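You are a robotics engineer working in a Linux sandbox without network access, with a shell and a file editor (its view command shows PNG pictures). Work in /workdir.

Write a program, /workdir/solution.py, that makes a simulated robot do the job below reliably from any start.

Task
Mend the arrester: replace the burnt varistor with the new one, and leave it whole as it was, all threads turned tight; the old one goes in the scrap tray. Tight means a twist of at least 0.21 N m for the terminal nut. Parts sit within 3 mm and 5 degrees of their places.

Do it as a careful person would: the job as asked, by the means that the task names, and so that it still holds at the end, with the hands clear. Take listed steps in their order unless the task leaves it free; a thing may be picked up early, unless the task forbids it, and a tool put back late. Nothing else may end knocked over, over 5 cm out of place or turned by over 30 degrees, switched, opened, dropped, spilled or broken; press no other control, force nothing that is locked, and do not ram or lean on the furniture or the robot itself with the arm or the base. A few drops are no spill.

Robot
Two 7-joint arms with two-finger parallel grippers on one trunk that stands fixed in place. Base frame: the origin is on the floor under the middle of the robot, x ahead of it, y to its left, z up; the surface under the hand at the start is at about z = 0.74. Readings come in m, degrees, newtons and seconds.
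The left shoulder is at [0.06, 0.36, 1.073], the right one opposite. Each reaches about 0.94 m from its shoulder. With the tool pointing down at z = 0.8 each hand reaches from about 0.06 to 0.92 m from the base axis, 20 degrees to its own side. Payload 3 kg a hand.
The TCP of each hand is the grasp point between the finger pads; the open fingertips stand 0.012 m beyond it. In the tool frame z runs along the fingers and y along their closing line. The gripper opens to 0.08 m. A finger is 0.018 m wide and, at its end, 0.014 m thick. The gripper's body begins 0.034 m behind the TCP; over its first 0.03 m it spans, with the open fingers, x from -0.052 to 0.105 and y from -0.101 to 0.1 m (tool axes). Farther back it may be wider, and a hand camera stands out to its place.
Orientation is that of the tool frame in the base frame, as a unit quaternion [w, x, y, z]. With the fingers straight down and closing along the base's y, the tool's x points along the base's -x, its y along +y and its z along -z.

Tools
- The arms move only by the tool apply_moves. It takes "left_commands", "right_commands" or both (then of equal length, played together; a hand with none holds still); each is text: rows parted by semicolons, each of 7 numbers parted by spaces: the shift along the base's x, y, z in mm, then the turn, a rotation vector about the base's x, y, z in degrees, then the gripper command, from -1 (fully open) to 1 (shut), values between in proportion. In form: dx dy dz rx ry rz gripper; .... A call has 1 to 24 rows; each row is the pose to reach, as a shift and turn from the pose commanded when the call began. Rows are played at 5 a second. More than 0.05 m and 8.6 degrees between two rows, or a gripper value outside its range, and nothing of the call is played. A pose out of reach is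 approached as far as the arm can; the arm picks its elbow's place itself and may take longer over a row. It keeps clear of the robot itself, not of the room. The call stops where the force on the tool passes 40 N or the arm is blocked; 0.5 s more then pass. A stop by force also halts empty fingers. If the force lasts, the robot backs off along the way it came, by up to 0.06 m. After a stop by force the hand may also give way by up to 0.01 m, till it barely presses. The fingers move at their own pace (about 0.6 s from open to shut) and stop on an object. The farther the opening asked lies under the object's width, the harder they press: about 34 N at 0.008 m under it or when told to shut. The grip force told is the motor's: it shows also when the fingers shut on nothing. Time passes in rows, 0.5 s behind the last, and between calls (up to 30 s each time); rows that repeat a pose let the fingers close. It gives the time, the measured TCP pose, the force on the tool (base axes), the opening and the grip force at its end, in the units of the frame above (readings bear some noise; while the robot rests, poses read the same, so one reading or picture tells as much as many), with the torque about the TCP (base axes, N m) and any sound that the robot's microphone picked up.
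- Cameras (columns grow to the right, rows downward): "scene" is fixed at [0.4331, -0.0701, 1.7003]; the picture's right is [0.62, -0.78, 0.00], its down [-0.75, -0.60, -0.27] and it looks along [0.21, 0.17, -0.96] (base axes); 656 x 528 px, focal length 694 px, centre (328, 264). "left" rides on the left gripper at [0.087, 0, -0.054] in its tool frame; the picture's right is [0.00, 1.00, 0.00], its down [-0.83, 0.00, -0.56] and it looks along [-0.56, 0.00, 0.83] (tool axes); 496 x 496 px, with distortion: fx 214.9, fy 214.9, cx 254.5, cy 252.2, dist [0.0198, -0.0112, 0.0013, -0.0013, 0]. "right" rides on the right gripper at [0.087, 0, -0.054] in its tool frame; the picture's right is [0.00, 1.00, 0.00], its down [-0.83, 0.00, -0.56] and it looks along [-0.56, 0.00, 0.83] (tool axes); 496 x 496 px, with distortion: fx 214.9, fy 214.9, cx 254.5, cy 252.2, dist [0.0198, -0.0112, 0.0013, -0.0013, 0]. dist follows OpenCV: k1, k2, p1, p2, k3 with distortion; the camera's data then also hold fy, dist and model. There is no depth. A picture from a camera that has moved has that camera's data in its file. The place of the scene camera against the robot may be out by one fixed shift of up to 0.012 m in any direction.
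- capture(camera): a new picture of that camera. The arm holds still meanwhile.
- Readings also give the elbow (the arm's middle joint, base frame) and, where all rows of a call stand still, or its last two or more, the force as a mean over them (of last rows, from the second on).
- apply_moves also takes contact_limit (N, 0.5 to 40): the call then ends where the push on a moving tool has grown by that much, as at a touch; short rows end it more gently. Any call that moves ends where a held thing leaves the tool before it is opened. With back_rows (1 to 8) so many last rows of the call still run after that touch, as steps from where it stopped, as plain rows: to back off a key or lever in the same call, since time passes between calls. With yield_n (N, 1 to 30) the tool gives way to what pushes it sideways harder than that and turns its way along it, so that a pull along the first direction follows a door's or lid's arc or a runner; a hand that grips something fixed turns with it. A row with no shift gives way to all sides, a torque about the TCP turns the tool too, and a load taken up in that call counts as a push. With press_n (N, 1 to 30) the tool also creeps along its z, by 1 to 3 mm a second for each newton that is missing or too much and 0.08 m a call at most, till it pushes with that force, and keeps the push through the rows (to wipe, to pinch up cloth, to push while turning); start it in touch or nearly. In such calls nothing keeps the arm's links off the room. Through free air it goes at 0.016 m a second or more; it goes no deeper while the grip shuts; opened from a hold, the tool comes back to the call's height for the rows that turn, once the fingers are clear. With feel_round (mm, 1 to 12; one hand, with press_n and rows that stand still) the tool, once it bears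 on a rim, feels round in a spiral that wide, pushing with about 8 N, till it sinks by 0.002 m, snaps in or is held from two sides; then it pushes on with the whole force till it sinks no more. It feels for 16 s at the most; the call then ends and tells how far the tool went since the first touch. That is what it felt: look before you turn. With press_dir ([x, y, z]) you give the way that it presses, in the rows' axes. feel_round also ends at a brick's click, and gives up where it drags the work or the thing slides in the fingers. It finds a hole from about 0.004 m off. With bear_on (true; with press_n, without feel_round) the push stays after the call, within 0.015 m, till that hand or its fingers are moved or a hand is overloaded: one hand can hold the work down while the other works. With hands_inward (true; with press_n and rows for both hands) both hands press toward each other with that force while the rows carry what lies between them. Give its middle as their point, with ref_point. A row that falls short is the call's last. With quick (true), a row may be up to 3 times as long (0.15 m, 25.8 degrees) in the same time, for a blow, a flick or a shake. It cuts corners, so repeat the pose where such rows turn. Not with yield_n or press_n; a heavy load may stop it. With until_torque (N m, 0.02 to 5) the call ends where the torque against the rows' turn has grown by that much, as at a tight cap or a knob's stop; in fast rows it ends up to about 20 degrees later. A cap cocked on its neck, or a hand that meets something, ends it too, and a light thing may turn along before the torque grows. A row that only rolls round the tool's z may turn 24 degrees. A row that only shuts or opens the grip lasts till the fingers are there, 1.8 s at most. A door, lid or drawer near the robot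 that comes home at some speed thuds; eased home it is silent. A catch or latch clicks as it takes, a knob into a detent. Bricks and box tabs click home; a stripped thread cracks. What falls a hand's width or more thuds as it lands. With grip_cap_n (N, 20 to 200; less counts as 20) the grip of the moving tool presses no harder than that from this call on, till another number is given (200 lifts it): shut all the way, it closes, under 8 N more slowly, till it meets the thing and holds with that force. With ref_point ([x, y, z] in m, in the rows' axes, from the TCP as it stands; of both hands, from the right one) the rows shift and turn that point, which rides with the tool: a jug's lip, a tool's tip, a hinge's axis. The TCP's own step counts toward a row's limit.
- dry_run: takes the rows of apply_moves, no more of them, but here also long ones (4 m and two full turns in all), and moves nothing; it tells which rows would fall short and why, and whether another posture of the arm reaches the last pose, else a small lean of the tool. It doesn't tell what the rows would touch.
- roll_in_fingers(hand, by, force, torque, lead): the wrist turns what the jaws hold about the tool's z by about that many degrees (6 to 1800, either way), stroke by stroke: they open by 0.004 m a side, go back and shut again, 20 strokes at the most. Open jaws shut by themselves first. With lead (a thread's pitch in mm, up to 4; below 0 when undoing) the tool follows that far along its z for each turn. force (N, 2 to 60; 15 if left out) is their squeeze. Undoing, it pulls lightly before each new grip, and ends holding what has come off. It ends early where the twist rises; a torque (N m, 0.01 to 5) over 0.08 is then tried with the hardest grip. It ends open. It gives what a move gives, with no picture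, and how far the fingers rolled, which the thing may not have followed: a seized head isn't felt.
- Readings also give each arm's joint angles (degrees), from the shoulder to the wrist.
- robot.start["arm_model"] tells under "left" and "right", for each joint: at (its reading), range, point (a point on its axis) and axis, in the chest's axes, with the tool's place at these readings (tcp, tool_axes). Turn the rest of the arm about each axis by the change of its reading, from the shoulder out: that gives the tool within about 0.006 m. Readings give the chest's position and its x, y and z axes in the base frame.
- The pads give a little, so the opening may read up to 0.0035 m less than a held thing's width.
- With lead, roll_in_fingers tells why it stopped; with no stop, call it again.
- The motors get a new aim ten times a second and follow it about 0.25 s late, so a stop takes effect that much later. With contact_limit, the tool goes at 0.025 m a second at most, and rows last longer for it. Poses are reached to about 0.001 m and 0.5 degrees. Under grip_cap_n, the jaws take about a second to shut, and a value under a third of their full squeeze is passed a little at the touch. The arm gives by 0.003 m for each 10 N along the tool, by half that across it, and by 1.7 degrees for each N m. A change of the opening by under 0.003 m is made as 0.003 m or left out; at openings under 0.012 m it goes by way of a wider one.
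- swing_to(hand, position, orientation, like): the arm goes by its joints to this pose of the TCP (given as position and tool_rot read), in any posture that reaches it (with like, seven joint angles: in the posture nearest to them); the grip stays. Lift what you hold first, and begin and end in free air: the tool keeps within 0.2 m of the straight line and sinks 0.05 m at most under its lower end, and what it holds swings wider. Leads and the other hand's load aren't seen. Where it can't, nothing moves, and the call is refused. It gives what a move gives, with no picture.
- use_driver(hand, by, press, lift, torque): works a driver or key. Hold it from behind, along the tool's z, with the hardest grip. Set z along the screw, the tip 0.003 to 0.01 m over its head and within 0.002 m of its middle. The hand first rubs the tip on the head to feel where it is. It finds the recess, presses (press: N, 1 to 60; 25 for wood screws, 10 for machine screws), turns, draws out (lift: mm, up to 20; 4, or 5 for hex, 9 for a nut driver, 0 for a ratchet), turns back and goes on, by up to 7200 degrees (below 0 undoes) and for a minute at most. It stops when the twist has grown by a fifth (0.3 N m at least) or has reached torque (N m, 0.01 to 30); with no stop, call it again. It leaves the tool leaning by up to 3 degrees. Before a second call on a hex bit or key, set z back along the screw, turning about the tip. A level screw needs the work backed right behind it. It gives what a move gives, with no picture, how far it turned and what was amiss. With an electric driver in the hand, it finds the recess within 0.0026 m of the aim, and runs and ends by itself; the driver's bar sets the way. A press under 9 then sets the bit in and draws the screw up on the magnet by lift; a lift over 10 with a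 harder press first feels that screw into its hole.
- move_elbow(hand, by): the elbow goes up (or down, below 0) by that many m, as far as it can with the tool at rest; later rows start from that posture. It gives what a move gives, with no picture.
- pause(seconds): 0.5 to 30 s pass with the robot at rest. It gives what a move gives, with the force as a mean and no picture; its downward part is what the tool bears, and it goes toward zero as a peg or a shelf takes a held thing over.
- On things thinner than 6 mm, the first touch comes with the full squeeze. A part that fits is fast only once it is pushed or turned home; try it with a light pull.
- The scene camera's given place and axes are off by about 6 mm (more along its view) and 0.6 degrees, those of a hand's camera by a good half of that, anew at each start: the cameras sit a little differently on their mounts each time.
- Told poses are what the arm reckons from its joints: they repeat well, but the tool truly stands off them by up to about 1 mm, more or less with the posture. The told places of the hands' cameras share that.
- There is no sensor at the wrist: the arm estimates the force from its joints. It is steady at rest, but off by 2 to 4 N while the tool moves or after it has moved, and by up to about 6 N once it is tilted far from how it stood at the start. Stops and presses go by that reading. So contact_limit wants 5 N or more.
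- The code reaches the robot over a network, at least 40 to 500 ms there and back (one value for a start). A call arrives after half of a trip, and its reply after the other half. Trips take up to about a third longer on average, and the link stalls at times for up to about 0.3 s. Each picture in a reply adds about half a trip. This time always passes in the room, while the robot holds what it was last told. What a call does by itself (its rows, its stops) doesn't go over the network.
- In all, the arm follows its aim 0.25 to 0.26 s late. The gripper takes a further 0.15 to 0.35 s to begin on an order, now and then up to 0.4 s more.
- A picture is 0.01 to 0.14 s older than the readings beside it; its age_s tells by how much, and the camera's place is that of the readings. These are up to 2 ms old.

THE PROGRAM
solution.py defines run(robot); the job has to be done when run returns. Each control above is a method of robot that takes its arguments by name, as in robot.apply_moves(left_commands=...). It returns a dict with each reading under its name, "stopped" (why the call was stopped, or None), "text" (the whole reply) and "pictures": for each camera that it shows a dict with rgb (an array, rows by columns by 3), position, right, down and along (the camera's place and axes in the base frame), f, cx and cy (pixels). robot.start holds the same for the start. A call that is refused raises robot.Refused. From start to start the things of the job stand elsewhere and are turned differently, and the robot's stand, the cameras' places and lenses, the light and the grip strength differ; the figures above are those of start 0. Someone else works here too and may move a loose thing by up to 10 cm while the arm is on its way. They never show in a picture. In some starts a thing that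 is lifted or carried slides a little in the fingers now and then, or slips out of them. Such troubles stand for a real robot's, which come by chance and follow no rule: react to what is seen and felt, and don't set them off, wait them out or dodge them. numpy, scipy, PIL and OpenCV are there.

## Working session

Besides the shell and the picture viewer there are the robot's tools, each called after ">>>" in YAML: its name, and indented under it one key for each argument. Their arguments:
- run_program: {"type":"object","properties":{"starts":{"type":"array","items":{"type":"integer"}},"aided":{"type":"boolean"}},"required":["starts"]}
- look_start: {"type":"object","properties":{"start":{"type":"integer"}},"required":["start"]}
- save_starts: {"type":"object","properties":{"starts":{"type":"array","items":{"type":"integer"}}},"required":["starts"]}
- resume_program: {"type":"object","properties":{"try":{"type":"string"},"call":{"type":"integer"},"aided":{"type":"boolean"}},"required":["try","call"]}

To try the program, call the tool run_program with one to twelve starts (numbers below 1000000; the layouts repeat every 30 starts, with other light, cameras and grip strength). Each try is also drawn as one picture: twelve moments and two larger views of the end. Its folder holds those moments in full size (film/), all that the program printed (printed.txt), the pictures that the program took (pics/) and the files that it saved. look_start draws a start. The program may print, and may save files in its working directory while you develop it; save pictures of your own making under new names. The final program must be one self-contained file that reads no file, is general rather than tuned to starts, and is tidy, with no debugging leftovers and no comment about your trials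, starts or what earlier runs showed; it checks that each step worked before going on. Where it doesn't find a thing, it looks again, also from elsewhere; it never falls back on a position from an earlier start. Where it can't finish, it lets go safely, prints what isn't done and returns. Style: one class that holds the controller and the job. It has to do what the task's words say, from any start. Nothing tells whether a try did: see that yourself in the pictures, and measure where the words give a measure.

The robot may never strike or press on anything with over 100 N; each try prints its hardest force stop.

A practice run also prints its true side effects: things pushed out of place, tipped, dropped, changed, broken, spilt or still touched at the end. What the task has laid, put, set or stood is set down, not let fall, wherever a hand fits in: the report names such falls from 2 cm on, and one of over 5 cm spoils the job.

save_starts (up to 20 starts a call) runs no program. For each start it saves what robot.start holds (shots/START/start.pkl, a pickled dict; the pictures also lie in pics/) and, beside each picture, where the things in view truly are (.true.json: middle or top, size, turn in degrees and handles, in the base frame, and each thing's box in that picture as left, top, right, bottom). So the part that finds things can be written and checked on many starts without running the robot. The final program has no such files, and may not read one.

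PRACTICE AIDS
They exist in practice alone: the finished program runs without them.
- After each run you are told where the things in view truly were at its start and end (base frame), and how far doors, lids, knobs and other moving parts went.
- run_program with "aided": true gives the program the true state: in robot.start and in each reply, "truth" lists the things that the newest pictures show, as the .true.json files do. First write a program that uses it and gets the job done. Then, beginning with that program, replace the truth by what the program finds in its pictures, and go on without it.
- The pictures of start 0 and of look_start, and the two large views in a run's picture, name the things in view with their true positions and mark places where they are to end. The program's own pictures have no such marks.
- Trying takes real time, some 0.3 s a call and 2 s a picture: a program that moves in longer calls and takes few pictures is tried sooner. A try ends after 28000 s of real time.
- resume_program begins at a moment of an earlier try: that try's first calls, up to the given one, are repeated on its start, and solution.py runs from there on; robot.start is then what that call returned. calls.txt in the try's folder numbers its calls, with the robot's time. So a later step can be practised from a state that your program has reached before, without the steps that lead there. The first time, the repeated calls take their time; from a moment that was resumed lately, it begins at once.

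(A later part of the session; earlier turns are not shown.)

View /workdir/v/a.png

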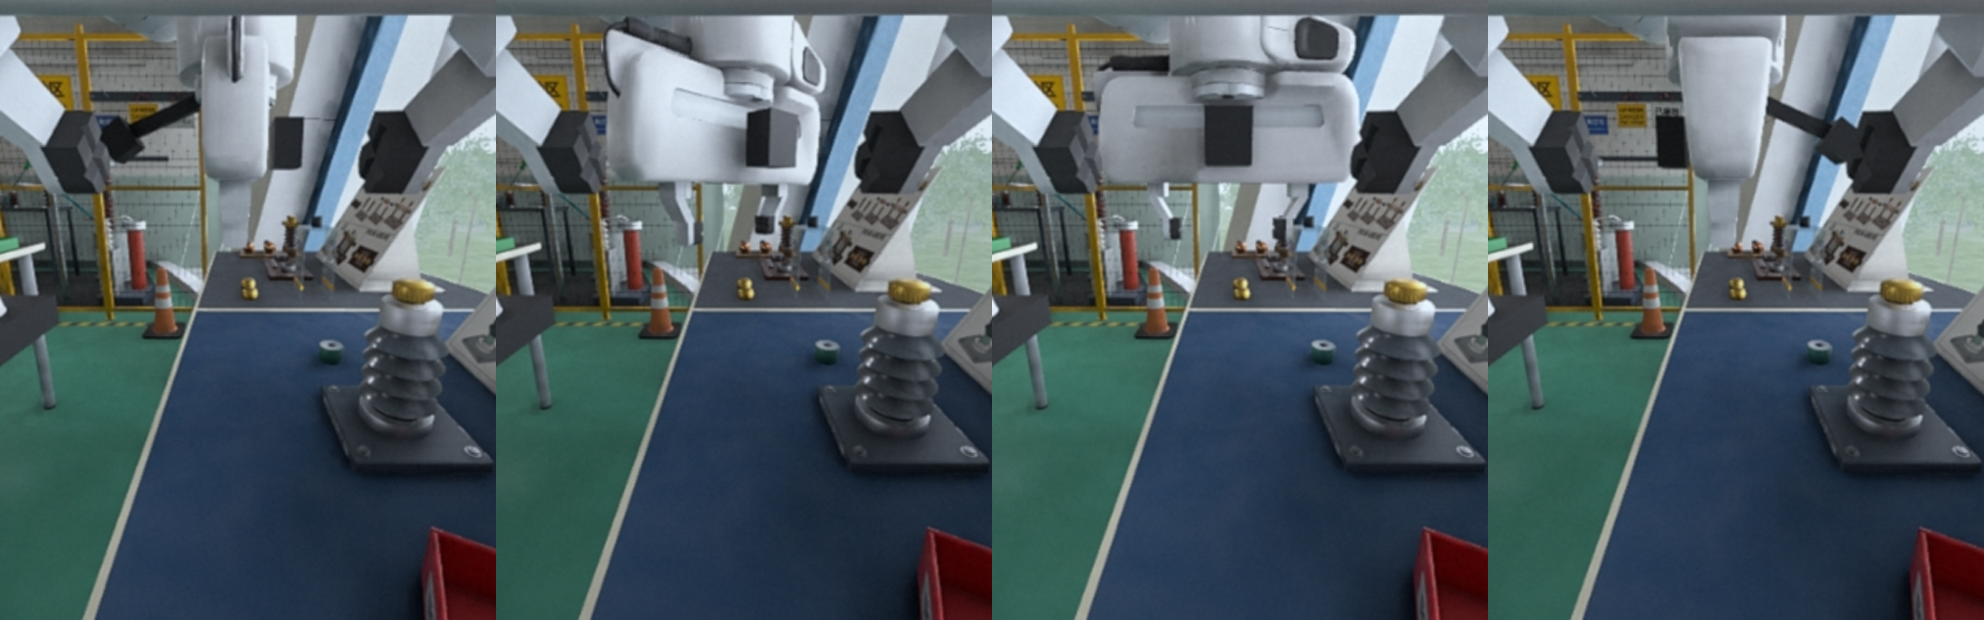

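```bash
cd /workdir && wc -l core.py dev.py && sed -n 1,330p core.py
```

```text
  967 core.py
   72 dev.py
 1039 total
"""Mends the surge arrester.

The nut, the housing and the varistors over the burnt one are parked on the mat, the burnt one goes
into the scrap tray, and the arrester is built up again with the new varistor. All places come from
the hand cameras: colours give the rough place, a fit of each part's outline the exact one.

A pose is [x, y, z, yaw, tilt, roll] in m and degrees; with all angles zero the fingers point down.
A LookupError means that a step has to be tried again, a RuntimeError that the job has to be given up.
"""
from types import SimpleNamespace

import cv2
import numpy as np
from scipy.ndimage import distance_transform_edt, map_coordinates
from scipy.optimize import least_squares
from scipy.spatial.distance import cdist
from scipy.spatial.transform import Rotation

TABLE, PLATE_TOP, TRAY_FLOOR, TRAY_RIM, ROD_TOP, ROOM_TOP = 0.74, 0.751, 0.743, 0.775, 0.8762, 1.02
HOUSING_SEAT, STACK_FOOT, NUT_SEAT = 0.764, 0.772, 0.867
LOWEST_GRIP = ROD_TOP - 0.0327
PITCH, TIGHT = 0.0015, 0.21
WRIST_RANGE = np.array([-185.0, 95.0])

UP, LEVEL, DOWN = np.array([0.0, 0.0, 1.0]), np.eye(3), np.diag([-1.0, 1.0, -1.0])
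RING = np.stack([np.cos(np.arange(48) * np.pi / 24), np.sin(np.arange(48) * np.pi / 24)], 1)
CORNERS = np.array([[1.0, 1.0], [-1.0, 1.0], [-1.0, -1.0], [1.0, -1.0]])
CELL = 0.0025
CELLS = np.dstack(np.meshgrid(np.arange(0.15, 1.05, CELL), np.arange(-0.5, 0.6, CELL), indexing='ij'))
MAT_HUE = np.array([-0.26, 0.25])


def turned(vector):
    return Rotation.from_rotvec(vector).as_matrix()


def ring(z, radius, at=(0.0, 0.0)):
    return np.c_[RING * radius + at, np.full(len(RING), z)]


def body(points, rims=(), outlined=True):
    """A convex piece of a model; rims are (points, side) of edges on its upper (1) or lower (-1) face."""
    return SimpleNamespace(points=points, rims=rims, outlined=outlined,
                           low=points[:, 2].min(), high=points[:, 2].max())


def lathed(profile, rims=(), outlined=True):
    """A convex round piece from its (z, radius) profile and the (z, radius, side) of its rims."""
    return body(np.vstack([ring(z, r) for z, r in profile]),
                [(ring(z, r), side) for z, r, side in rims], outlined)


def project(view, points):
    local = (np.asarray(points) - view.position) @ view.axes
    depth = np.maximum(local[..., 2], 1e-3)
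    x, y = np.clip(local[..., 0] / depth, -1.9, 1.9), np.clip(local[..., 1] / depth, -1.9, 1.9)
    k1, k2, p1, p2, k3 = view.dist
    r = np.minimum(x * x + y * y, 3.0)
    gain = 1 + r * (k1 + r * (k2 + r * k3))
    return np.stack([x * gain + 2 * p1 * x * y + p2 * (r + 2 * x * x),
                     y * gain + p1 * (r + 2 * y * y) + 2 * p2 * x * y], -1) * view.focal + view.centre


def corrected(view, change):
    """The view with its camera shifted and turned by six numbers in its own axes."""
    moved = SimpleNamespace(**vars(view))
    moved.position = view.position + view.axes @ change[:3]
    moved.axes = view.axes @ turned(change[3:])
    return moved


def fill(mask, pixels, grow=0):
    hull = np.round(cv2.convexHull(np.float32(pixels)) * 16).astype(np.int32)
    cv2.fillConvexPoly(mask, hull, 1, cv2.LINE_8, 4)
    if grow:
        cv2.polylines(mask, [hull], True, 1, 2 * grow, cv2.LINE_8, 4)
    return mask


def sampled(image, pixels):
    return map_coordinates(image, [pixels[..., 1], pixels[..., 0]], order=1, mode='nearest')


def outline(view, model, origin, axes, hidden=None):
    """Points (model frame) along the visible edges of a model, with their normals in the picture."""
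    eye = (view.position - origin) @ axes
    covered = (view.hand_mask if hidden is None else hidden).copy()
    points, normals = [np.zeros((0, 3))], [np.zeros((0, 2))]
    for piece in sorted(model, key=lambda b: max(b.low - eye[2], eye[2] - b.high)):
        pixels = project(view, piece.points @ axes.T + origin)
        hull = cv2.convexHull(np.float32(pixels), returnPoints=False)[:, 0]
        loops = [piece.points[hull]] if piece.outlined else []
        loops += [rim for rim, side in piece.rims if (eye[2] - rim[0, 2]) * side > 0.01]
        for loop in loops:
            loop = np.vstack([loop, loop[:1]])
            steps = np.diff(project(view, loop @ axes.T + origin), axis=0)
            lengths = np.linalg.norm(steps, axis=1) + 1e-9
            ends = np.r_[0, np.cumsum(lengths)]
            along = np.linspace(0, ends[-1], int(np.clip(ends[-1] / 2.5, 12, 160)), endpoint=False)
            k = np.minimum(np.searchsorted(ends, along, 'right') - 1, len(steps) - 1)
            spots = loop[k] + (loop[k + 1] - loop[k]) * ((along - ends[k]) / lengths[k])[:, None]
            at = project(view, spots @ axes.T + origin)
            seen = (at > 3).all(1) & (at < np.array(covered.shape[::-1]) - 4).all(1)
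            seen &= sampled(covered, at) == 0
            points.append(spots[seen])
            normals.append((steps[k][:, ::-1] * [1, -1] / lengths[k, None])[seen])
        fill(covered, pixels, 1)
    return np.vstack(points), np.vstack(normals)


def edges_near(view, pixels, normals, reach):
    """For each point the offset of the clearest edge along its normal, and that edge's strength."""
    offsets = np.arange(-reach - 1.5, reach + 1.6, 0.5)
    lines = pixels[:, None, None] + normals[:, None, None] * offsets[None, :, None, None] \
        + (normals[:, ::-1] * [1, -1])[:, None, None] * np.array([-1.0, 0.0, 1.0])[None, None, :, None]
    colour = np.stack([sampled(view.rgb[..., c], lines).mean(2) for c in range(3)], -1)
    slope = np.linalg.norm(colour[:, 4:] - colour[:, :-4], axis=2)
    slope /= np.sqrt(colour[:, 2:-2].mean(2) + 0.05)
    before, here, after = slope[:, :-2], slope[:, 1:-1], slope[:, 2:]
    offsets = offsets[3:-3]
    merit = np.sqrt(here) * ((here >= before) & (here > after)) * np.exp(-0.5 * (offsets / reach) ** 2)
    k, rows = merit.argmax(1), np.arange(len(pixels))
    a, b, c = before[rows, k], here[rows, k], after[rows, k]
    return offsets[k] + 0.25 * (a - c) / np.minimum(a - 2 * b + c, -1e-6), b * (merit[rows, k] > 0)


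def align(setting, spread, reaches=(5, 4, 3, 2, 2)):
    """Fits models to the edges in pictures.

    setting(numbers) lists (view, model, origin, axes); spread says how far each number may stray
    from zero. Returns the numbers and the share of the outline that lies on an edge.
    """
    spread = np.asarray(spread, float)
    free = np.flatnonzero(spread)
    numbers, share = np.zeros(len(spread)), 0.0
    for reach in reaches:
        found = []
        for view, model, origin, axes in setting(numbers):
            points, normals = outline(view, model, origin, axes)
            pixels = project(view, points @ axes.T + origin)
            offset, strength = edges_near(view, pixels, normals, reach)
            found.append((points, normals, (pixels * normals).sum(1) + np.clip(offset, -reach, reach), strength))
        strength = np.concatenate([f[3] for f in found])
        if len(strength) < 10:
            return numbers, 0.0

        def misfit(trial):
            return np.concatenate([(project(view, points @ axes.T + origin) * normals).sum(1) - target
                                   for (view, _, origin, axes), (points, normals, target, _)
                                   in zip(setting(trial), found)])

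        error, slopes = misfit(numbers), []
        for i in free:
            slopes.append((misfit(numbers + np.eye(len(spread))[i] * 1e-5) - error) / 1e-5)
        slopes, step = np.stack(slopes, 1), np.zeros(len(free))
        clear = np.clip((strength - 0.04) / 0.1, 0, 1)
        for width in np.geomspace(reach, 0.3 * reach, 5):
            weight = clear / (1 + ((error + slopes @ step) / width) ** 2) ** 2
            step = np.linalg.solve(slopes.T * weight @ slopes + np.diag(spread[free] ** -2.0),
                                   -slopes.T * weight @ error - numbers[free] / spread[free] ** 2)
        numbers[free] += step
        share = float(np.mean((np.abs(error + slopes @ step) < 0.9) & (strength > 0.07)))
    return numbers, share


def hand_mask(view, position, axes, gap):
    """Where the hand's own fingers and body stand in its camera's picture."""
    mask = np.zeros(view.rgb.shape[:2], np.uint8)
    pad = [(0, .012), (.012, .012), (0, -.006), (.016, -.004)]
    shank = [(0, -.006), (.016, -.002), (.029, -.019), (.029, -.036), (.004, -.036)]
    for shape, half in (pad, .009), (shank, .011):
        for side in -1, 1:
            corners = [(x, side * (gap / 2 + y), z) for y, z in shape for x in (-half, half)]
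            fill(mask, project(view, np.array(corners) @ axes.T + position), 3)
    mask[int(project(view, axes @ [.02, 0, -.034] + position)[1]) - 8:] = 1
    return mask


def colour_keys(rgb):
    """Sorts the pixels by hue, with the mat as the reference for the colour cast."""
    level = np.log(cv2.GaussianBlur(rgb, (0, 0), 1.0) + 0.02)
    hue = level[..., ::2] - level[..., 1:2]
    mat = np.linalg.norm(hue - MAT_HUE, axis=2) < 0.15
    if mat.mean() > 0.03:
        hue += MAT_HUE - np.median(hue[mat], axis=0)
    red, blue = hue[..., 0], hue[..., 1]
    keys = {'mat': (blue > 0.13) & (blue - red > 0.3) & (blue + red > -0.2), 'red': (red > 0.5) & (blue > -0.35),
            'green': (red < -0.15) & (blue + red < -0.2), 'gold': (blue < -0.25) & (red > -0.1) & (red < 0.5)}
    keys['grey'] = ~np.any(list(keys.values()), axis=0)
    return keys


def from_above(views, colours, z, masked=()):
    """Per cell of the level z: the share of the views that show one of these colours, and how many see it."""
    cells = np.dstack([CELLS, np.full(CELLS.shape[:2], z)])
    shown, seen = np.zeros((2, *CELLS.shape[:2]), np.float32)
    for view in views:
        hidden = view.hand_mask.copy()
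        for points in masked:
            fill(hidden, project(view, points), 2)
        pixels = np.float32(project(view, cells))
        clear = cv2.remap(1 - hidden, pixels, None, cv2.INTER_NEAREST)
        key = np.float32(np.any([view.keys[colour] for colour in colours], axis=0))
        shown += cv2.remap(key, pixels, None, cv2.INTER_LINEAR) * clear
        seen += clear
    return shown / np.maximum(seen, 1), seen


def around(plan, inner, outer):
    """The mean of a plan over a ring about each cell; unseen cells count little, and as zero."""
    share, seen = plan
    steps = np.arange(-int(outer / CELL), int(outer / CELL) + 1) * CELL
    distance = np.hypot(*np.meshgrid(steps, steps))
    kernel, weight = np.float32((distance >= inner) & (distance <= outer)), np.float32(np.maximum(seen, 0.2))
    return cv2.filter2D(share * weight, -1, kernel) / cv2.filter2D(weight, -1, kernel)


def peak(score):
    """The middle of a plan's highest spot, and its height."""
    best = np.unravel_index(score.argmax(), score.shape)
    top = (score > score[best] - 0.08) & (np.linalg.norm(CELLS - CELLS[best], axis=2) < 0.02)
    return CELLS[top].mean(0), float(score[best])


def tool_axes(pose):
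    return Rotation.from_euler('ZYX', pose[3:], degrees=True).as_matrix() @ DOWN


def upright(xy, z, yaw):
    return np.array([xy[0], xy[1], z, yaw, 0.0, 0.0])


def hand_points(gap):
    """Points on the underside of the fingers, the gripper's body, its camera and the wrist (tool frame)."""
    slabs = [(-.009, .009, gap / 2, gap / 2 + .015, .012), (-.011, .011, gap / 2 + .012, gap / 2 + .029, -.012),
             (-.028, .028, .012, .101, -.034), (-.052, .105, 0, .024, -.034), (-.05, .1, .03, .05, -.1)]
    return np.array([(x, side * y, z) for x0, x1, y0, y1, z in slabs for side in (-1, 1)
                     for x in np.linspace(x0, x1, 2 + int((x1 - x0) / .014))
                     for y in np.linspace(y0, y1, 2 + int((y1 - y0) / .014))])


def raised(model, z):
    return [body(piece.points + UP * z) for piece in model]


def new_part(name, seat):
    """A part's shape, colours and grip, and where it is; seat is the height of its foot on the arrester."""
    if name == 'nut':
        model = [lathed([(.0033, .0156), (.0151, .0156), (.0163, .0125), (.018, .005)])]
        kind = dict(radius=.0156, height=.018, width=.031, hold=.0138, colours=['gold'], mark='gold')
    elif name == 'housing':
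        model = [lathed([(z, .033), (z + .001, .033), (z + .014, .0215)]) for z in .0075 + .019 * np.arange(4)]
        model.append(lathed([(.08, .0235), (.1015, .0235), (.103, .022)], [(.103, .0051, 1)]))
        kind = dict(radius=.033, height=.103, width=.047, hold=.094, colours=['grey'], mark='grey')
    else:
        rims = [(z, radius, side) for z, side in ((0, -1), (.022, 1)) for radius in (.015, .0055)]
        model = [lathed([(0, .015), (.022, .015)], rims)]
        mark = 'grey' if name == 'burnt varistor' else 'green'
        kind = dict(radius=.015, height=.022, width=.03, hold=.016, colours=['grey', mark], mark=mark)
    return SimpleNamespace(name=name, seat=seat, model=model, points=np.vstack([piece.points for piece in model]),
                           place='lost', foot=np.zeros(3), axes=LEVEL, turn=0.0, wrong_spots=[], **kind)


def plate_model():
    bolts = [(ring(PLATE_TOP + .001, .0056, at), 1) for at in CORNERS * .044]
    return [body(np.vstack([np.c_[CORNERS * .055, np.full(4, z)] for z in (TABLE, PLATE_TOP)]), bolts)]


def middle(part):
    return part.foot + part.axes[:, 2] * part.height / 2


def surface(part):
    return part.points @ part.axes.T + part.foot


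def colour_fit(view, part, foot, axes):
    """How well the colours inside the outline of a part at this pose are the part's own, 0 to 1."""
    inside = np.zeros_like(view.hand_mask)
    for piece in part.model:
        fill(inside, project(view, piece.points @ axes.T + foot))
    inside = inside > view.hand_mask
    if inside.sum() < 30:
        return 0.0
    own = np.any([view.keys[colour][inside] for colour in part.colours], axis=0).mean()
    return min(own / 0.6, view.keys[part.mark][inside].mean() / 0.08, 1.0)


def match(view, part, foot, axes, spread):
    """Fits a part's outline near a pose (spread: x, y, z, turn about the upright); gives score, foot, axes."""
    def placed(numbers):
        turn, half = turned(UP * numbers[3]), axes[:, 2] * part.height / 2
        return foot + numbers[:3] + half - turn @ half, turn @ axes

    numbers, share = align(lambda trial: [(view, part.model, *placed(trial))], spread)
    return (share * colour_fit(view, part, *placed(numbers)), *placed(numbers))


class Mender:
    def __init__(self, robot):
        self.robot, self.state = robot, robot.start
        self.arms = [self.new_arm('left', 1), self.new_arm('right', -1)]
        self.main = self.arms[0]
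        self.nut, self.housing = new_part('nut', NUT_SEAT), new_part('housing', HOUSING_SEAT)
        self.spare = new_part('new varistor', None)
        self.parts = [self.nut, self.housing, self.spare]
        self.axis, self.plate_axes, self.tray = None, LEVEL, None
        self.room = np.full(CELLS.shape[:2], -1.0)
        self.undone = []

    def new_arm(self, side, sign):
        arm = SimpleNamespace(side=side, sign=sign, shoulder=np.array([0.06, 0.36 * sign, 1.073]),
                              grip=-1.0, held=None, calibrated=False)
        arm.aim = self.measured(arm, 0.0)
        picture, axes = self.state['pictures'][side], tool_axes(arm.aim)
        told = Rotation.from_matrix(np.transpose([picture['right'], picture['down'], picture['along']]))
        arm.mount = SimpleNamespace(position=(picture['position'] - arm.aim[:3]) @ axes,
                                    axes=axes.T @ told.as_matrix())
        return arm

    # Moving

    def measured(self, arm, near_yaw):
        w, x, y, z = self.state[arm.side + '_tool_rot']
        angles = (Rotation.from_quat([x, y, z, w]) * Rotation.from_matrix(DOWN)).as_euler('ZYX', degrees=True)
        angles[0] += 360 * round((near_yaw - angles[0]) / 360)
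        return np.r_[self.state[arm.side + '_position'], angles]

    def gap(self, arm):
        return self.state[arm.side + '_finger_gap']
```

```bash
cd /workdir && sed -n 330,680p core.py
```

```text
        return self.state[arm.side + '_finger_gap']

    def play(self, arm, rows, goal, **options):
        """Plays rows that lead to a pose and keeps track of the commanded pose; False if they were stopped."""
        text = ';'.join(' '.join(f'{number:.2f}' for number in [*row, arm.grip]) for row in rows)
        self.state = self.robot.apply_moves(**{arm.side + '_commands': text}, **options)
        stopped = self.state['stopped'] or ''
        reached, way = self.measured(arm, (arm.aim[3] + goal[3]) / 2), goal - arm.aim
        if "row's line" in stopped and way.any():
            weighted = way * np.repeat([1.0, 1e-6], 3)
            arm.aim = arm.aim + way * ((reached - arm.aim) @ weighted) / (way @ weighted)
        else:
            arm.aim = reached if stopped or 'press_n' in options else goal
        part = arm.held
        if part and ('left the tool' in stopped or self.gap(arm) < part.width - 0.006):
            arm.held, part.place, part.foot = None, 'lost', reached[:3] - UP * part.gripped
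            raise LookupError(f'the {part.name} slipped out of the fingers')
        return not stopped

    def move(self, arm, goal, step=0.035, **options):
        """Goes straight to a pose; False if the hand was stopped on the way."""
        way = goal - arm.aim
        count = int(max(np.linalg.norm(way[:3]) / step, np.abs(way[3:]).sum() / 7.5)) + 1
        poses = np.linspace(arm.aim, goal, count + 1)[1:]
        for leg in np.array_split(poses, (count + 21) // 22):
            turns = Rotation.from_matrix([tool_axes(pose) @ tool_axes(arm.aim).T for pose in leg])
            rows = np.c_[(leg[:, :3] - arm.aim[:3]) * 1000, turns.as_rotvec(degrees=True)]
            if not self.play(arm, rows, leg[-1], **options):
                return False
        return True

    def glide(self, arm, goal, step=0.035):
        """A move through free air, which has to arrive."""
        if np.abs((goal - arm.aim) * np.repeat([1000, 1], 3)).max() < 0.4:
            return
        arrived = self.move(arm, goal, step)
        miss = self.measured(arm, goal[3]) - goal
        if not arrived or np.abs(miss * np.repeat([1000, 2], 3)).max() > 6:
            arm.aim = goal + miss
            raise LookupError(f'the {arm.side} hand did not get where it was sent')
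        arm.aim = goal + 0.3 * miss

    def feel_to(self, arm, z, limit=7):
        """Goes up or down to a height; False if a touch ended the move."""
        return self.move(arm, np.r_[arm.aim[:2], z, arm.aim[3:]], 0.005, contact_limit=limit)

    def rise(self, arm, z):
        if z > arm.aim[2]:
            self.glide(arm, np.r_[arm.aim[:2], z, arm.aim[3:]], 0.015)

    def spin(self, arm, by, lead=0.0, step=20, **options):
        """Rolls the wrist about the upright, rising by lead for each turn."""
        way = np.array([0, 0, lead * by / 360, by, 0, 0])
        shares = np.linspace(0, 1, int(np.ceil(abs(by) / step - 0.01)) + 1 if abs(by) > step else 2)[1:]
        return self.play(arm, np.outer(shares, [0, 0, way[2] * 1000, 0, 0, by]), arm.aim + way, **options)

    def set_gap(self, arm, gap):
        grip = max(1 - gap / 0.04, -1.0)
        if grip != arm.grip:
            arm.grip = grip
            self.play(arm, np.zeros((1, 6)), arm.aim)

    # Planning

    def stretch(self, arm, pose):
        """By how much a pose lies beyond the arm's reach; negative within it."""
        along = tool_axes(pose)[:, 2]
        flange = pose[:3] - 0.207 * along - arm.shoulder
        return np.hypot(flange @ along, np.linalg.norm(np.cross(flange, along)) - 0.088) - 0.7

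    def reaches(self, arm, xy, z=TABLE):
        return self.stretch(arm, upright(xy, z, 0)) < 0

    def yaw_range(self, arm, xy):
        x, y = xy[:2] - arm.shoulder[:2]
        return np.sort(np.degrees(np.arctan2(y, x)) + arm.sign * WRIST_RANGE)

    def obstacles(self, without=None):
        """What stands on the mat, as upright cylinders: x, y, radius, top."""
        things = [(0, 0, 0, 0)]
        if self.axis is not None:
            things += [(*self.axis, 0.055, PLATE_TOP), (*self.axis, 0.032, STACK_FOOT), (*self.axis, 0.016, ROD_TOP)]
            things += [(*at, 0.018, PLATE_TOP + 0.005) for at in self.axis + CORNERS @ self.plate_axes[:2, :2].T * 0.042]
        if self.tray is not None:
            things += [(*at, 0.005, TRAY_RIM) for at in np.vstack(np.linspace(self.tray, np.roll(self.tray, 1, 0), 10))]
        for part in self.parts:
            if part is not without and part.place not in ('hand', 'lost'):
                points, centre = surface(part), middle(part)[:2]
                things.append((*centre, np.linalg.norm(points[:, :2] - centre, axis=1).max(), points[:, 2].max()))
        return np.array(things)

    def clearances(self, arm, poses, without=None):
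        """For each pose the room between the hand with its load and each obstacle, the mat's border last."""
        shape, things, result = hand_points(self.gap(arm)), self.obstacles(without), []
        if arm.held:
            shape = np.vstack([shape, ring(arm.held.gripped, arm.held.radius)[::3], UP * arm.held.gripped])
        for pose in poses:
            points = shape @ tool_axes(pose).T + pose[:3]
            apart = np.maximum(cdist(points[:, :2], things[:, :2]) - things[:, 2], points[:, 2:] - things[:, 3])
            room = sampled(self.room, ((points[:, :2] - CELLS[0, 0]) / CELL)[:, ::-1])
            border = np.maximum(room + 0.45 * (points[:, 2] - TABLE), points[:, 2] - ROOM_TOP)
            result.append(np.r_[apart.min(0), border.min()])
        return np.array(result)

    def roomiest(self, arm, xy, z, preferred, without=None):
        """The upright pose at a place that leaves the hand the most room, near a preferred yaw if it can."""
        low, high = self.yaw_range(arm, xy)
        yaws = preferred + np.arange(-540, 540, 10)
        poses = [upright(xy, z, yaw) for yaw in yaws[(yaws >= low) & (yaws <= high)]]
        crowding = (np.maximum(0.03 - self.clearances(arm, poses, without), 0) ** 2).sum(1)
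        return poses[np.argmin(crowding + [3e-7 * abs(pose[3] - preferred) for pose in poses])]

    def clear_height(self, arm, poses):
        poses = np.array(poses)
        poses[:, 2] = poses[:, 2].max()
        while self.clearances(arm, poses).min() < 0.011 and poses[0, 2] < ROOM_TOP + 0.04:
            poses[:, 2] += 0.005
        return poses[0, 2]

    def travel(self, arm, goal):
        """Goes up as far as needed, across, and down to a pose; the other arm makes way first."""
        for other in self.arms:
            if other is not arm:
                self.rest(other)
        self.cross(arm, goal)

    def cross(self, arm, goal):
        height = self.clear_height(arm, np.linspace(arm.aim, goal, 20))
        self.rise(arm, height)
        if np.linalg.norm(goal[:2] - arm.aim[:2]) < 0.01 and abs(arm.aim[4]) < 1 and not arm.held \
                and abs(goal[3] - arm.aim[3]) > 30:
            self.spin(arm, goal[3] - arm.aim[3])
        self.glide(arm, np.r_[goal[:2], height, goal[3:]])
        self.glide(arm, goal, 0.02)

    def rest(self, arm):
        home = upright([0.4, 0.45 * arm.sign], 1.12, 0.0)
        if np.linalg.norm(arm.aim[:3] - home[:3]) > 0.02:
            self.cross(arm, home)

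    def hover(self, arm, pose, z):
        """Travels to over a pose, as low as there is room and no lower than z."""
        pose = np.r_[pose[:2], z, pose[3:]]
        pose[2] = self.clear_height(arm, [pose])
        self.travel(arm, pose)

    def free_spot(self, part, arms):
        """A place on the mat near the arrester that these arms reach, with room for a hand all round."""
        spots, room = CELLS[::4, ::4].reshape(-1, 2), self.room[::4, ::4].ravel()
        distance = np.linalg.norm(spots - self.axis, axis=1)
        tray = np.vstack(np.linspace(self.tray, self.tray.mean(0), 3).tolist() + [(self.tray + np.roll(self.tray, 1, 0)) / 2])
        margins = [distance - 0.135, room - 0.09, cdist(spots, tray).min(1) - 0.06 - part.radius]
        margins += [0.75 - np.linalg.norm(spots - arm.shoulder[:2], axis=1) for arm in arms]
        for other in self.parts:
            if other is not part and other.place == 'table':
                needed = 0.125 if max(part.height, other.height) > 0.05 else 0.08
                margins.append(np.linalg.norm(spots - middle(other)[:2], axis=1) - needed)
        return spots[np.argmax(10 * np.minimum(margins, 0).sum(0) + 0.3 * np.minimum(room, 0.2) - distance)]

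    def tray_spot(self, arm):
        """Where an arm sets a part down in the tray: the middle, or a little nearer if that is too far."""
        centre = self.tray.mean(0)
        inward = (arm.shoulder[:2] - centre) / np.linalg.norm(arm.shoulder[:2] - centre)
        return centre + inward * np.clip(self.stretch(arm, upright(centre, TABLE, 0)) + 0.005, 0, 0.018)

    # Seeing

    def look(self, arm):
        picture = self.robot.capture(camera=arm.side)['pictures'][arm.side]
        pose = self.measured(arm, arm.aim[3])
        axes = tool_axes(pose)
        view = SimpleNamespace(rgb=np.float32(picture['rgb']) / 255, dist=picture.get('dist', np.zeros(5)),
                               focal=np.array([picture['f'], picture.get('fy', picture['f'])]),
                               centre=np.array([picture['cx'], picture['cy']]) - 0.5,
                               position=pose[:3] + axes @ arm.mount.position, axes=axes @ arm.mount.axes)
        view.hand_mask, view.keys = hand_mask(view, pose[:3], axes, self.gap(arm)), colour_keys(view.rgb)
        return view

    def survey(self, attempt=0):
        """Three pictures of the whole mat from high up; each attempt takes them from other places."""
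        arm, views = self.main, []
        self.set_gap(arm, 0.08)
        for x, y, yaw in (0.55, 0.3, -45), (0.48, 0.08, 0), (0.55, -0.12, 40):
            shift = [0, -0.1, 0.07][attempt % 3]
            self.travel(arm, upright([x + shift, y * arm.sign], 1.06, (yaw + 200 * shift) * arm.sign))
            views.append(self.look(arm))
        return views

    def map_mat(self, views):
        """Measures for each cell how far it lies inside the mat; the board and the neighbours lie outside."""
        share, seen = from_above(views, ['mat', 'red'], TABLE)
        mat = cv2.morphologyEx(np.uint8(share * seen > 0.7), cv2.MORPH_OPEN, np.ones((3, 3)))
        count, labels, stats, _ = cv2.connectedComponentsWithStats(mat)
        if count > 1:
            mat = np.pad(labels == 1 + stats[1:, cv2.CC_STAT_AREA].argmax(), 40)
            mat = (distance_transform_edt(distance_transform_edt(~mat) < 26) >= 26)[40:-40, 40:-40]
            self.room = (distance_transform_edt(np.pad(mat, 1))[1:-1, 1:-1] - distance_transform_edt(~mat)) * CELL

    def sighting(self, views, part, near=None, radius=0.035):
        """Where the colours of a part best show in the views: x and y, and a score from 0 to 1."""
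        aloft = part is self.nut and self.axis is None
        z = NUT_SEAT + 0.01 if aloft else TABLE + min(part.radius, part.height / 2)
        masked = [surface(other) for other in self.parts if other is not part and other.place not in ('hand', 'lost')]
        if self.axis is not None:
            masked.append(np.vstack([ring(z, 0.008, self.axis) for z in (TABLE, ROD_TOP)]))
            if part.mark == 'grey':
                masked.append(plate_model()[0].points @ self.plate_axes.T + [*self.axis, 0])
        own, size = from_above(views, part.colours, z, masked), np.hypot(part.radius, part.height / 2)
        score = around(own, 0, 0.9 * part.radius) - around(own, size + 0.006, size + 0.016)
        score *= np.minimum(around(from_above(views, [part.mark], z, masked), 0, size) / 0.05, 1)
        if not aloft:
            score *= self.room > 0
        if near is not None:
            score *= np.linalg.norm(CELLS - near[:2], axis=2) < radius
        for spot in part.wrong_spots:
            score *= np.linalg.norm(CELLS - spot, axis=2) > 0.02
        return peak(score)

    def sight_tray(self, views):
        """Finds the tray's corners; False if the views do not show it whole."""
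        share, _ = from_above(views, ['red'], (TRAY_FLOOR + TRAY_RIM) / 2)
        count, labels, stats, _ = cv2.connectedComponentsWithStats(np.uint8((share > 0.5) & (self.room > -0.03)))
        if count < 2:
            return False
        cells = CELLS[labels == 1 + stats[1:, cv2.CC_STAT_AREA].argmax()]
        centre, sides, angle = cv2.minAreaRect(np.float32(cells))
        if not (0.09 < min(sides) < 0.14 and 0.12 < max(sides) < 0.175):
            return False
        self.tray = cv2.boxPoints((centre, (0.13, 0.1) if sides[0] > sides[1] else (0.1, 0.13), angle)).astype(float)
        return True

    def ground(self, xy):
        """The height of what a part stands on at this place."""
        if np.abs((xy[:2] - self.axis) @ self.plate_axes[:2, :2]).max() < 0.055:
            return PLATE_TOP
        return TRAY_FLOOR if cv2.pointPolygonTest(np.float32(self.tray), tuple(map(float, xy[:2])), False) > 0 else TABLE

    def calibrate(self, arm, part, model):
        """Looks at a standing part from four sides to find how the camera sits on the hand, and the part's place."""
        views, centre = [], middle(part)
        self.set_gap(arm, 0.08)
        for yaw, lift in zip(self.yaw_range(arm, centre)[1] - [10, 100, 190, 280], (0.085, 0.035, 0.085, 0.035)):
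            self.hover(arm, upright(centre, 0, yaw), centre[2] + lift)
            views.append(self.look(arm))
        pixels = [project(view, np.r_[self.sighting([view], part, centre)[0], centre[2]]) for view in views]

        def misfit(numbers):
            return np.concatenate([numbers / 0.005] + [
                project(corrected(view, np.r_[numbers[:3], 0, 0, 0]), centre + [*numbers[3:], 0]) - pixel
                for view, pixel in zip(views, pixels)])

        def setting(numbers):
            numbers = numbers + rough
            return [(corrected(view, numbers[:6]), model, part.foot + [*numbers[6:8], 0], turned(UP * numbers[8]))
                    for view in views]

        rough = np.insert(least_squares(misfit, np.zeros(5), loss='soft_l1', f_scale=2).x, [3, 3, 3, 5], 0)
        if part is self.nut and self.axis is None:
            rough[8] = max(np.radians(np.arange(-45, 45, 3)), key=lambda yaw: sum(
                sampled(np.float32(view.keys['grey']), project(view, np.c_[CORNERS * 0.05, np.full(4, PLATE_TOP - NUT_SEAT)]
                                                               @ turned(UP * (yaw + side)).T + foot)).sum()
                for view, _, foot, _ in setting(np.zeros(9)) for side in (-0.08, -0.04, 0, 0.04, 0.08)))
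        numbers, share = align(setting, [0.004] * 3 + [0.008] * 3 + [0.003] * 2 + [0.05], (7, 6, 5, 4, 3, 2, 2))
        if share < 0.55:
            part.place = 'lost'
            raise LookupError(f'the {part.name} was not where it seemed to be')
        _, _, part.foot, axes = setting(numbers)[0]
        arm.mount, arm.calibrated = corrected(arm.mount, (numbers + rough)[:6]), True
        return axes

    def measure(self, view, part):
        """Fits the pose of a loose part near where it is thought to be; False if it is not seen there."""
        xy = middle(part)[:2]
        guesses = [xy]
        if part.height < 0.05:
            spot, score = self.sighting([view], part, xy, 0.12)
            guesses += [spot] if score > 0.3 else []
        best = (0.0, None, None)
        for shift in np.vstack([[0, 0], RING[::8] * 0.005, RING[4::8] * 0.011]):
            for guess in guesses:
                found = match(view, part, np.r_[guess + shift, self.ground(guess)], LEVEL, [0.004, 0.004, 0, 0])
                best = max(best, found, key=lambda fit: fit[0])
            if best[0] > 0.7:
                break
        if best[0] < 0.55:
            return False
        _, part.foot, part.axes = best
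        return True

    def height_on_rod(self, view, part):
        """How far over its seat a part sits on the rod, or None if it is not seen there."""
        score, foot, _ = max((match(view, part, np.r_[self.axis, part.seat + lift], LEVEL, [0.0003, 0.0003, 0.003, 0])
                              for lift in (0, 0.004, 0.009, 0.013)), key=lambda fit: fit[0])
        return foot[2] - part.seat if score > 0.5 else None

    def hold_pose(self, arm):
        """How the held part sits in the fingers: shift of its foot along the tool's x, slide, lean; or None."""
        part, view = arm.held, self.look(arm)
        pose = self.measured(arm, arm.aim[3])
        x, y, _ = tool_axes(pose).T

        def setting(numbers):
            axes = turned(y * numbers[2]) @ tool_axes(pose) @ DOWN
            foot = pose[:3] + x * numbers[0] + y * numbers[3] - axes[:, 2] * (part.gripped + numbers[1])
            return [(view, part.model, foot, axes)]

        numbers, share = align(setting, [0.0003, 0.002, 0.03, 0.0005], (7, 5, 4, 3, 2, 2))
        return numbers, share

    def search(self, part):
        """Finds a part whose place is not known: on the rod, or anywhere on the mat."""
        arm = self.main
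        for other in self.arms:
            self.set_gap(other, 0.08)
        if part.seat and np.linalg.norm(part.foot[:2] - self.axis) < 0.03:
            self.hover(arm, upright(self.axis, 0, arm.aim[3]), part.seat + part.height + 0.04)
            lift = self.height_on_rod(self.look(arm), part)
            if lift is not None:
                part.foot, part.axes = np.r_[self.axis, part.seat + lift], LEVEL
                part.place = 'arrester' if lift < 0.002 and part is not self.nut else 'rod'
                return
        for attempt in range(3):
            views = self.survey(attempt)
            self.sight_tray(views)
            spot, score = self.sighting(views, part)
            if score > 0.3:
                part.place, part.foot, part.axes = 'table', np.r_[spot, self.ground(spot)], LEVEL
                return
        raise RuntimeError(f'the {part.name} is nowhere to be seen')

    # Handling

    def grasp(self, arm, part):
        self.set_gap(arm, 0.0)
        if abs(self.gap(arm) - part.width + 0.001) > 0.003:
            self.set_gap(arm, part.width + 0.026)
            part.place = 'lost'
            raise LookupError(f'the fingers did not get hold of the {part.name}')
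        arm.held, part.place, part.gripped = part, 'hand', arm.aim[2] - part.foot[2]
        part.turn -= arm.aim[3]

    def release(self, arm, place, foot):
        part, arm.held = arm.held, None
        part.place, part.foot, part.axes = place, foot, LEVEL
        part.turn += arm.aim[3]
        self.set_gap(arm, part.width + 0.02)
        self.rise(arm, max(foot[2] + part.height + 0.03, arm.aim[2] + 0.02))

    def lower_around(self, arm, part, z):
        """Lowers the open fingers to both sides of a part."""
        self.glide(arm, np.r_[arm.aim[:2], min(arm.aim[2], surface(part)[:, 2].max() + 0.025), arm.aim[3:]], 0.02)
```

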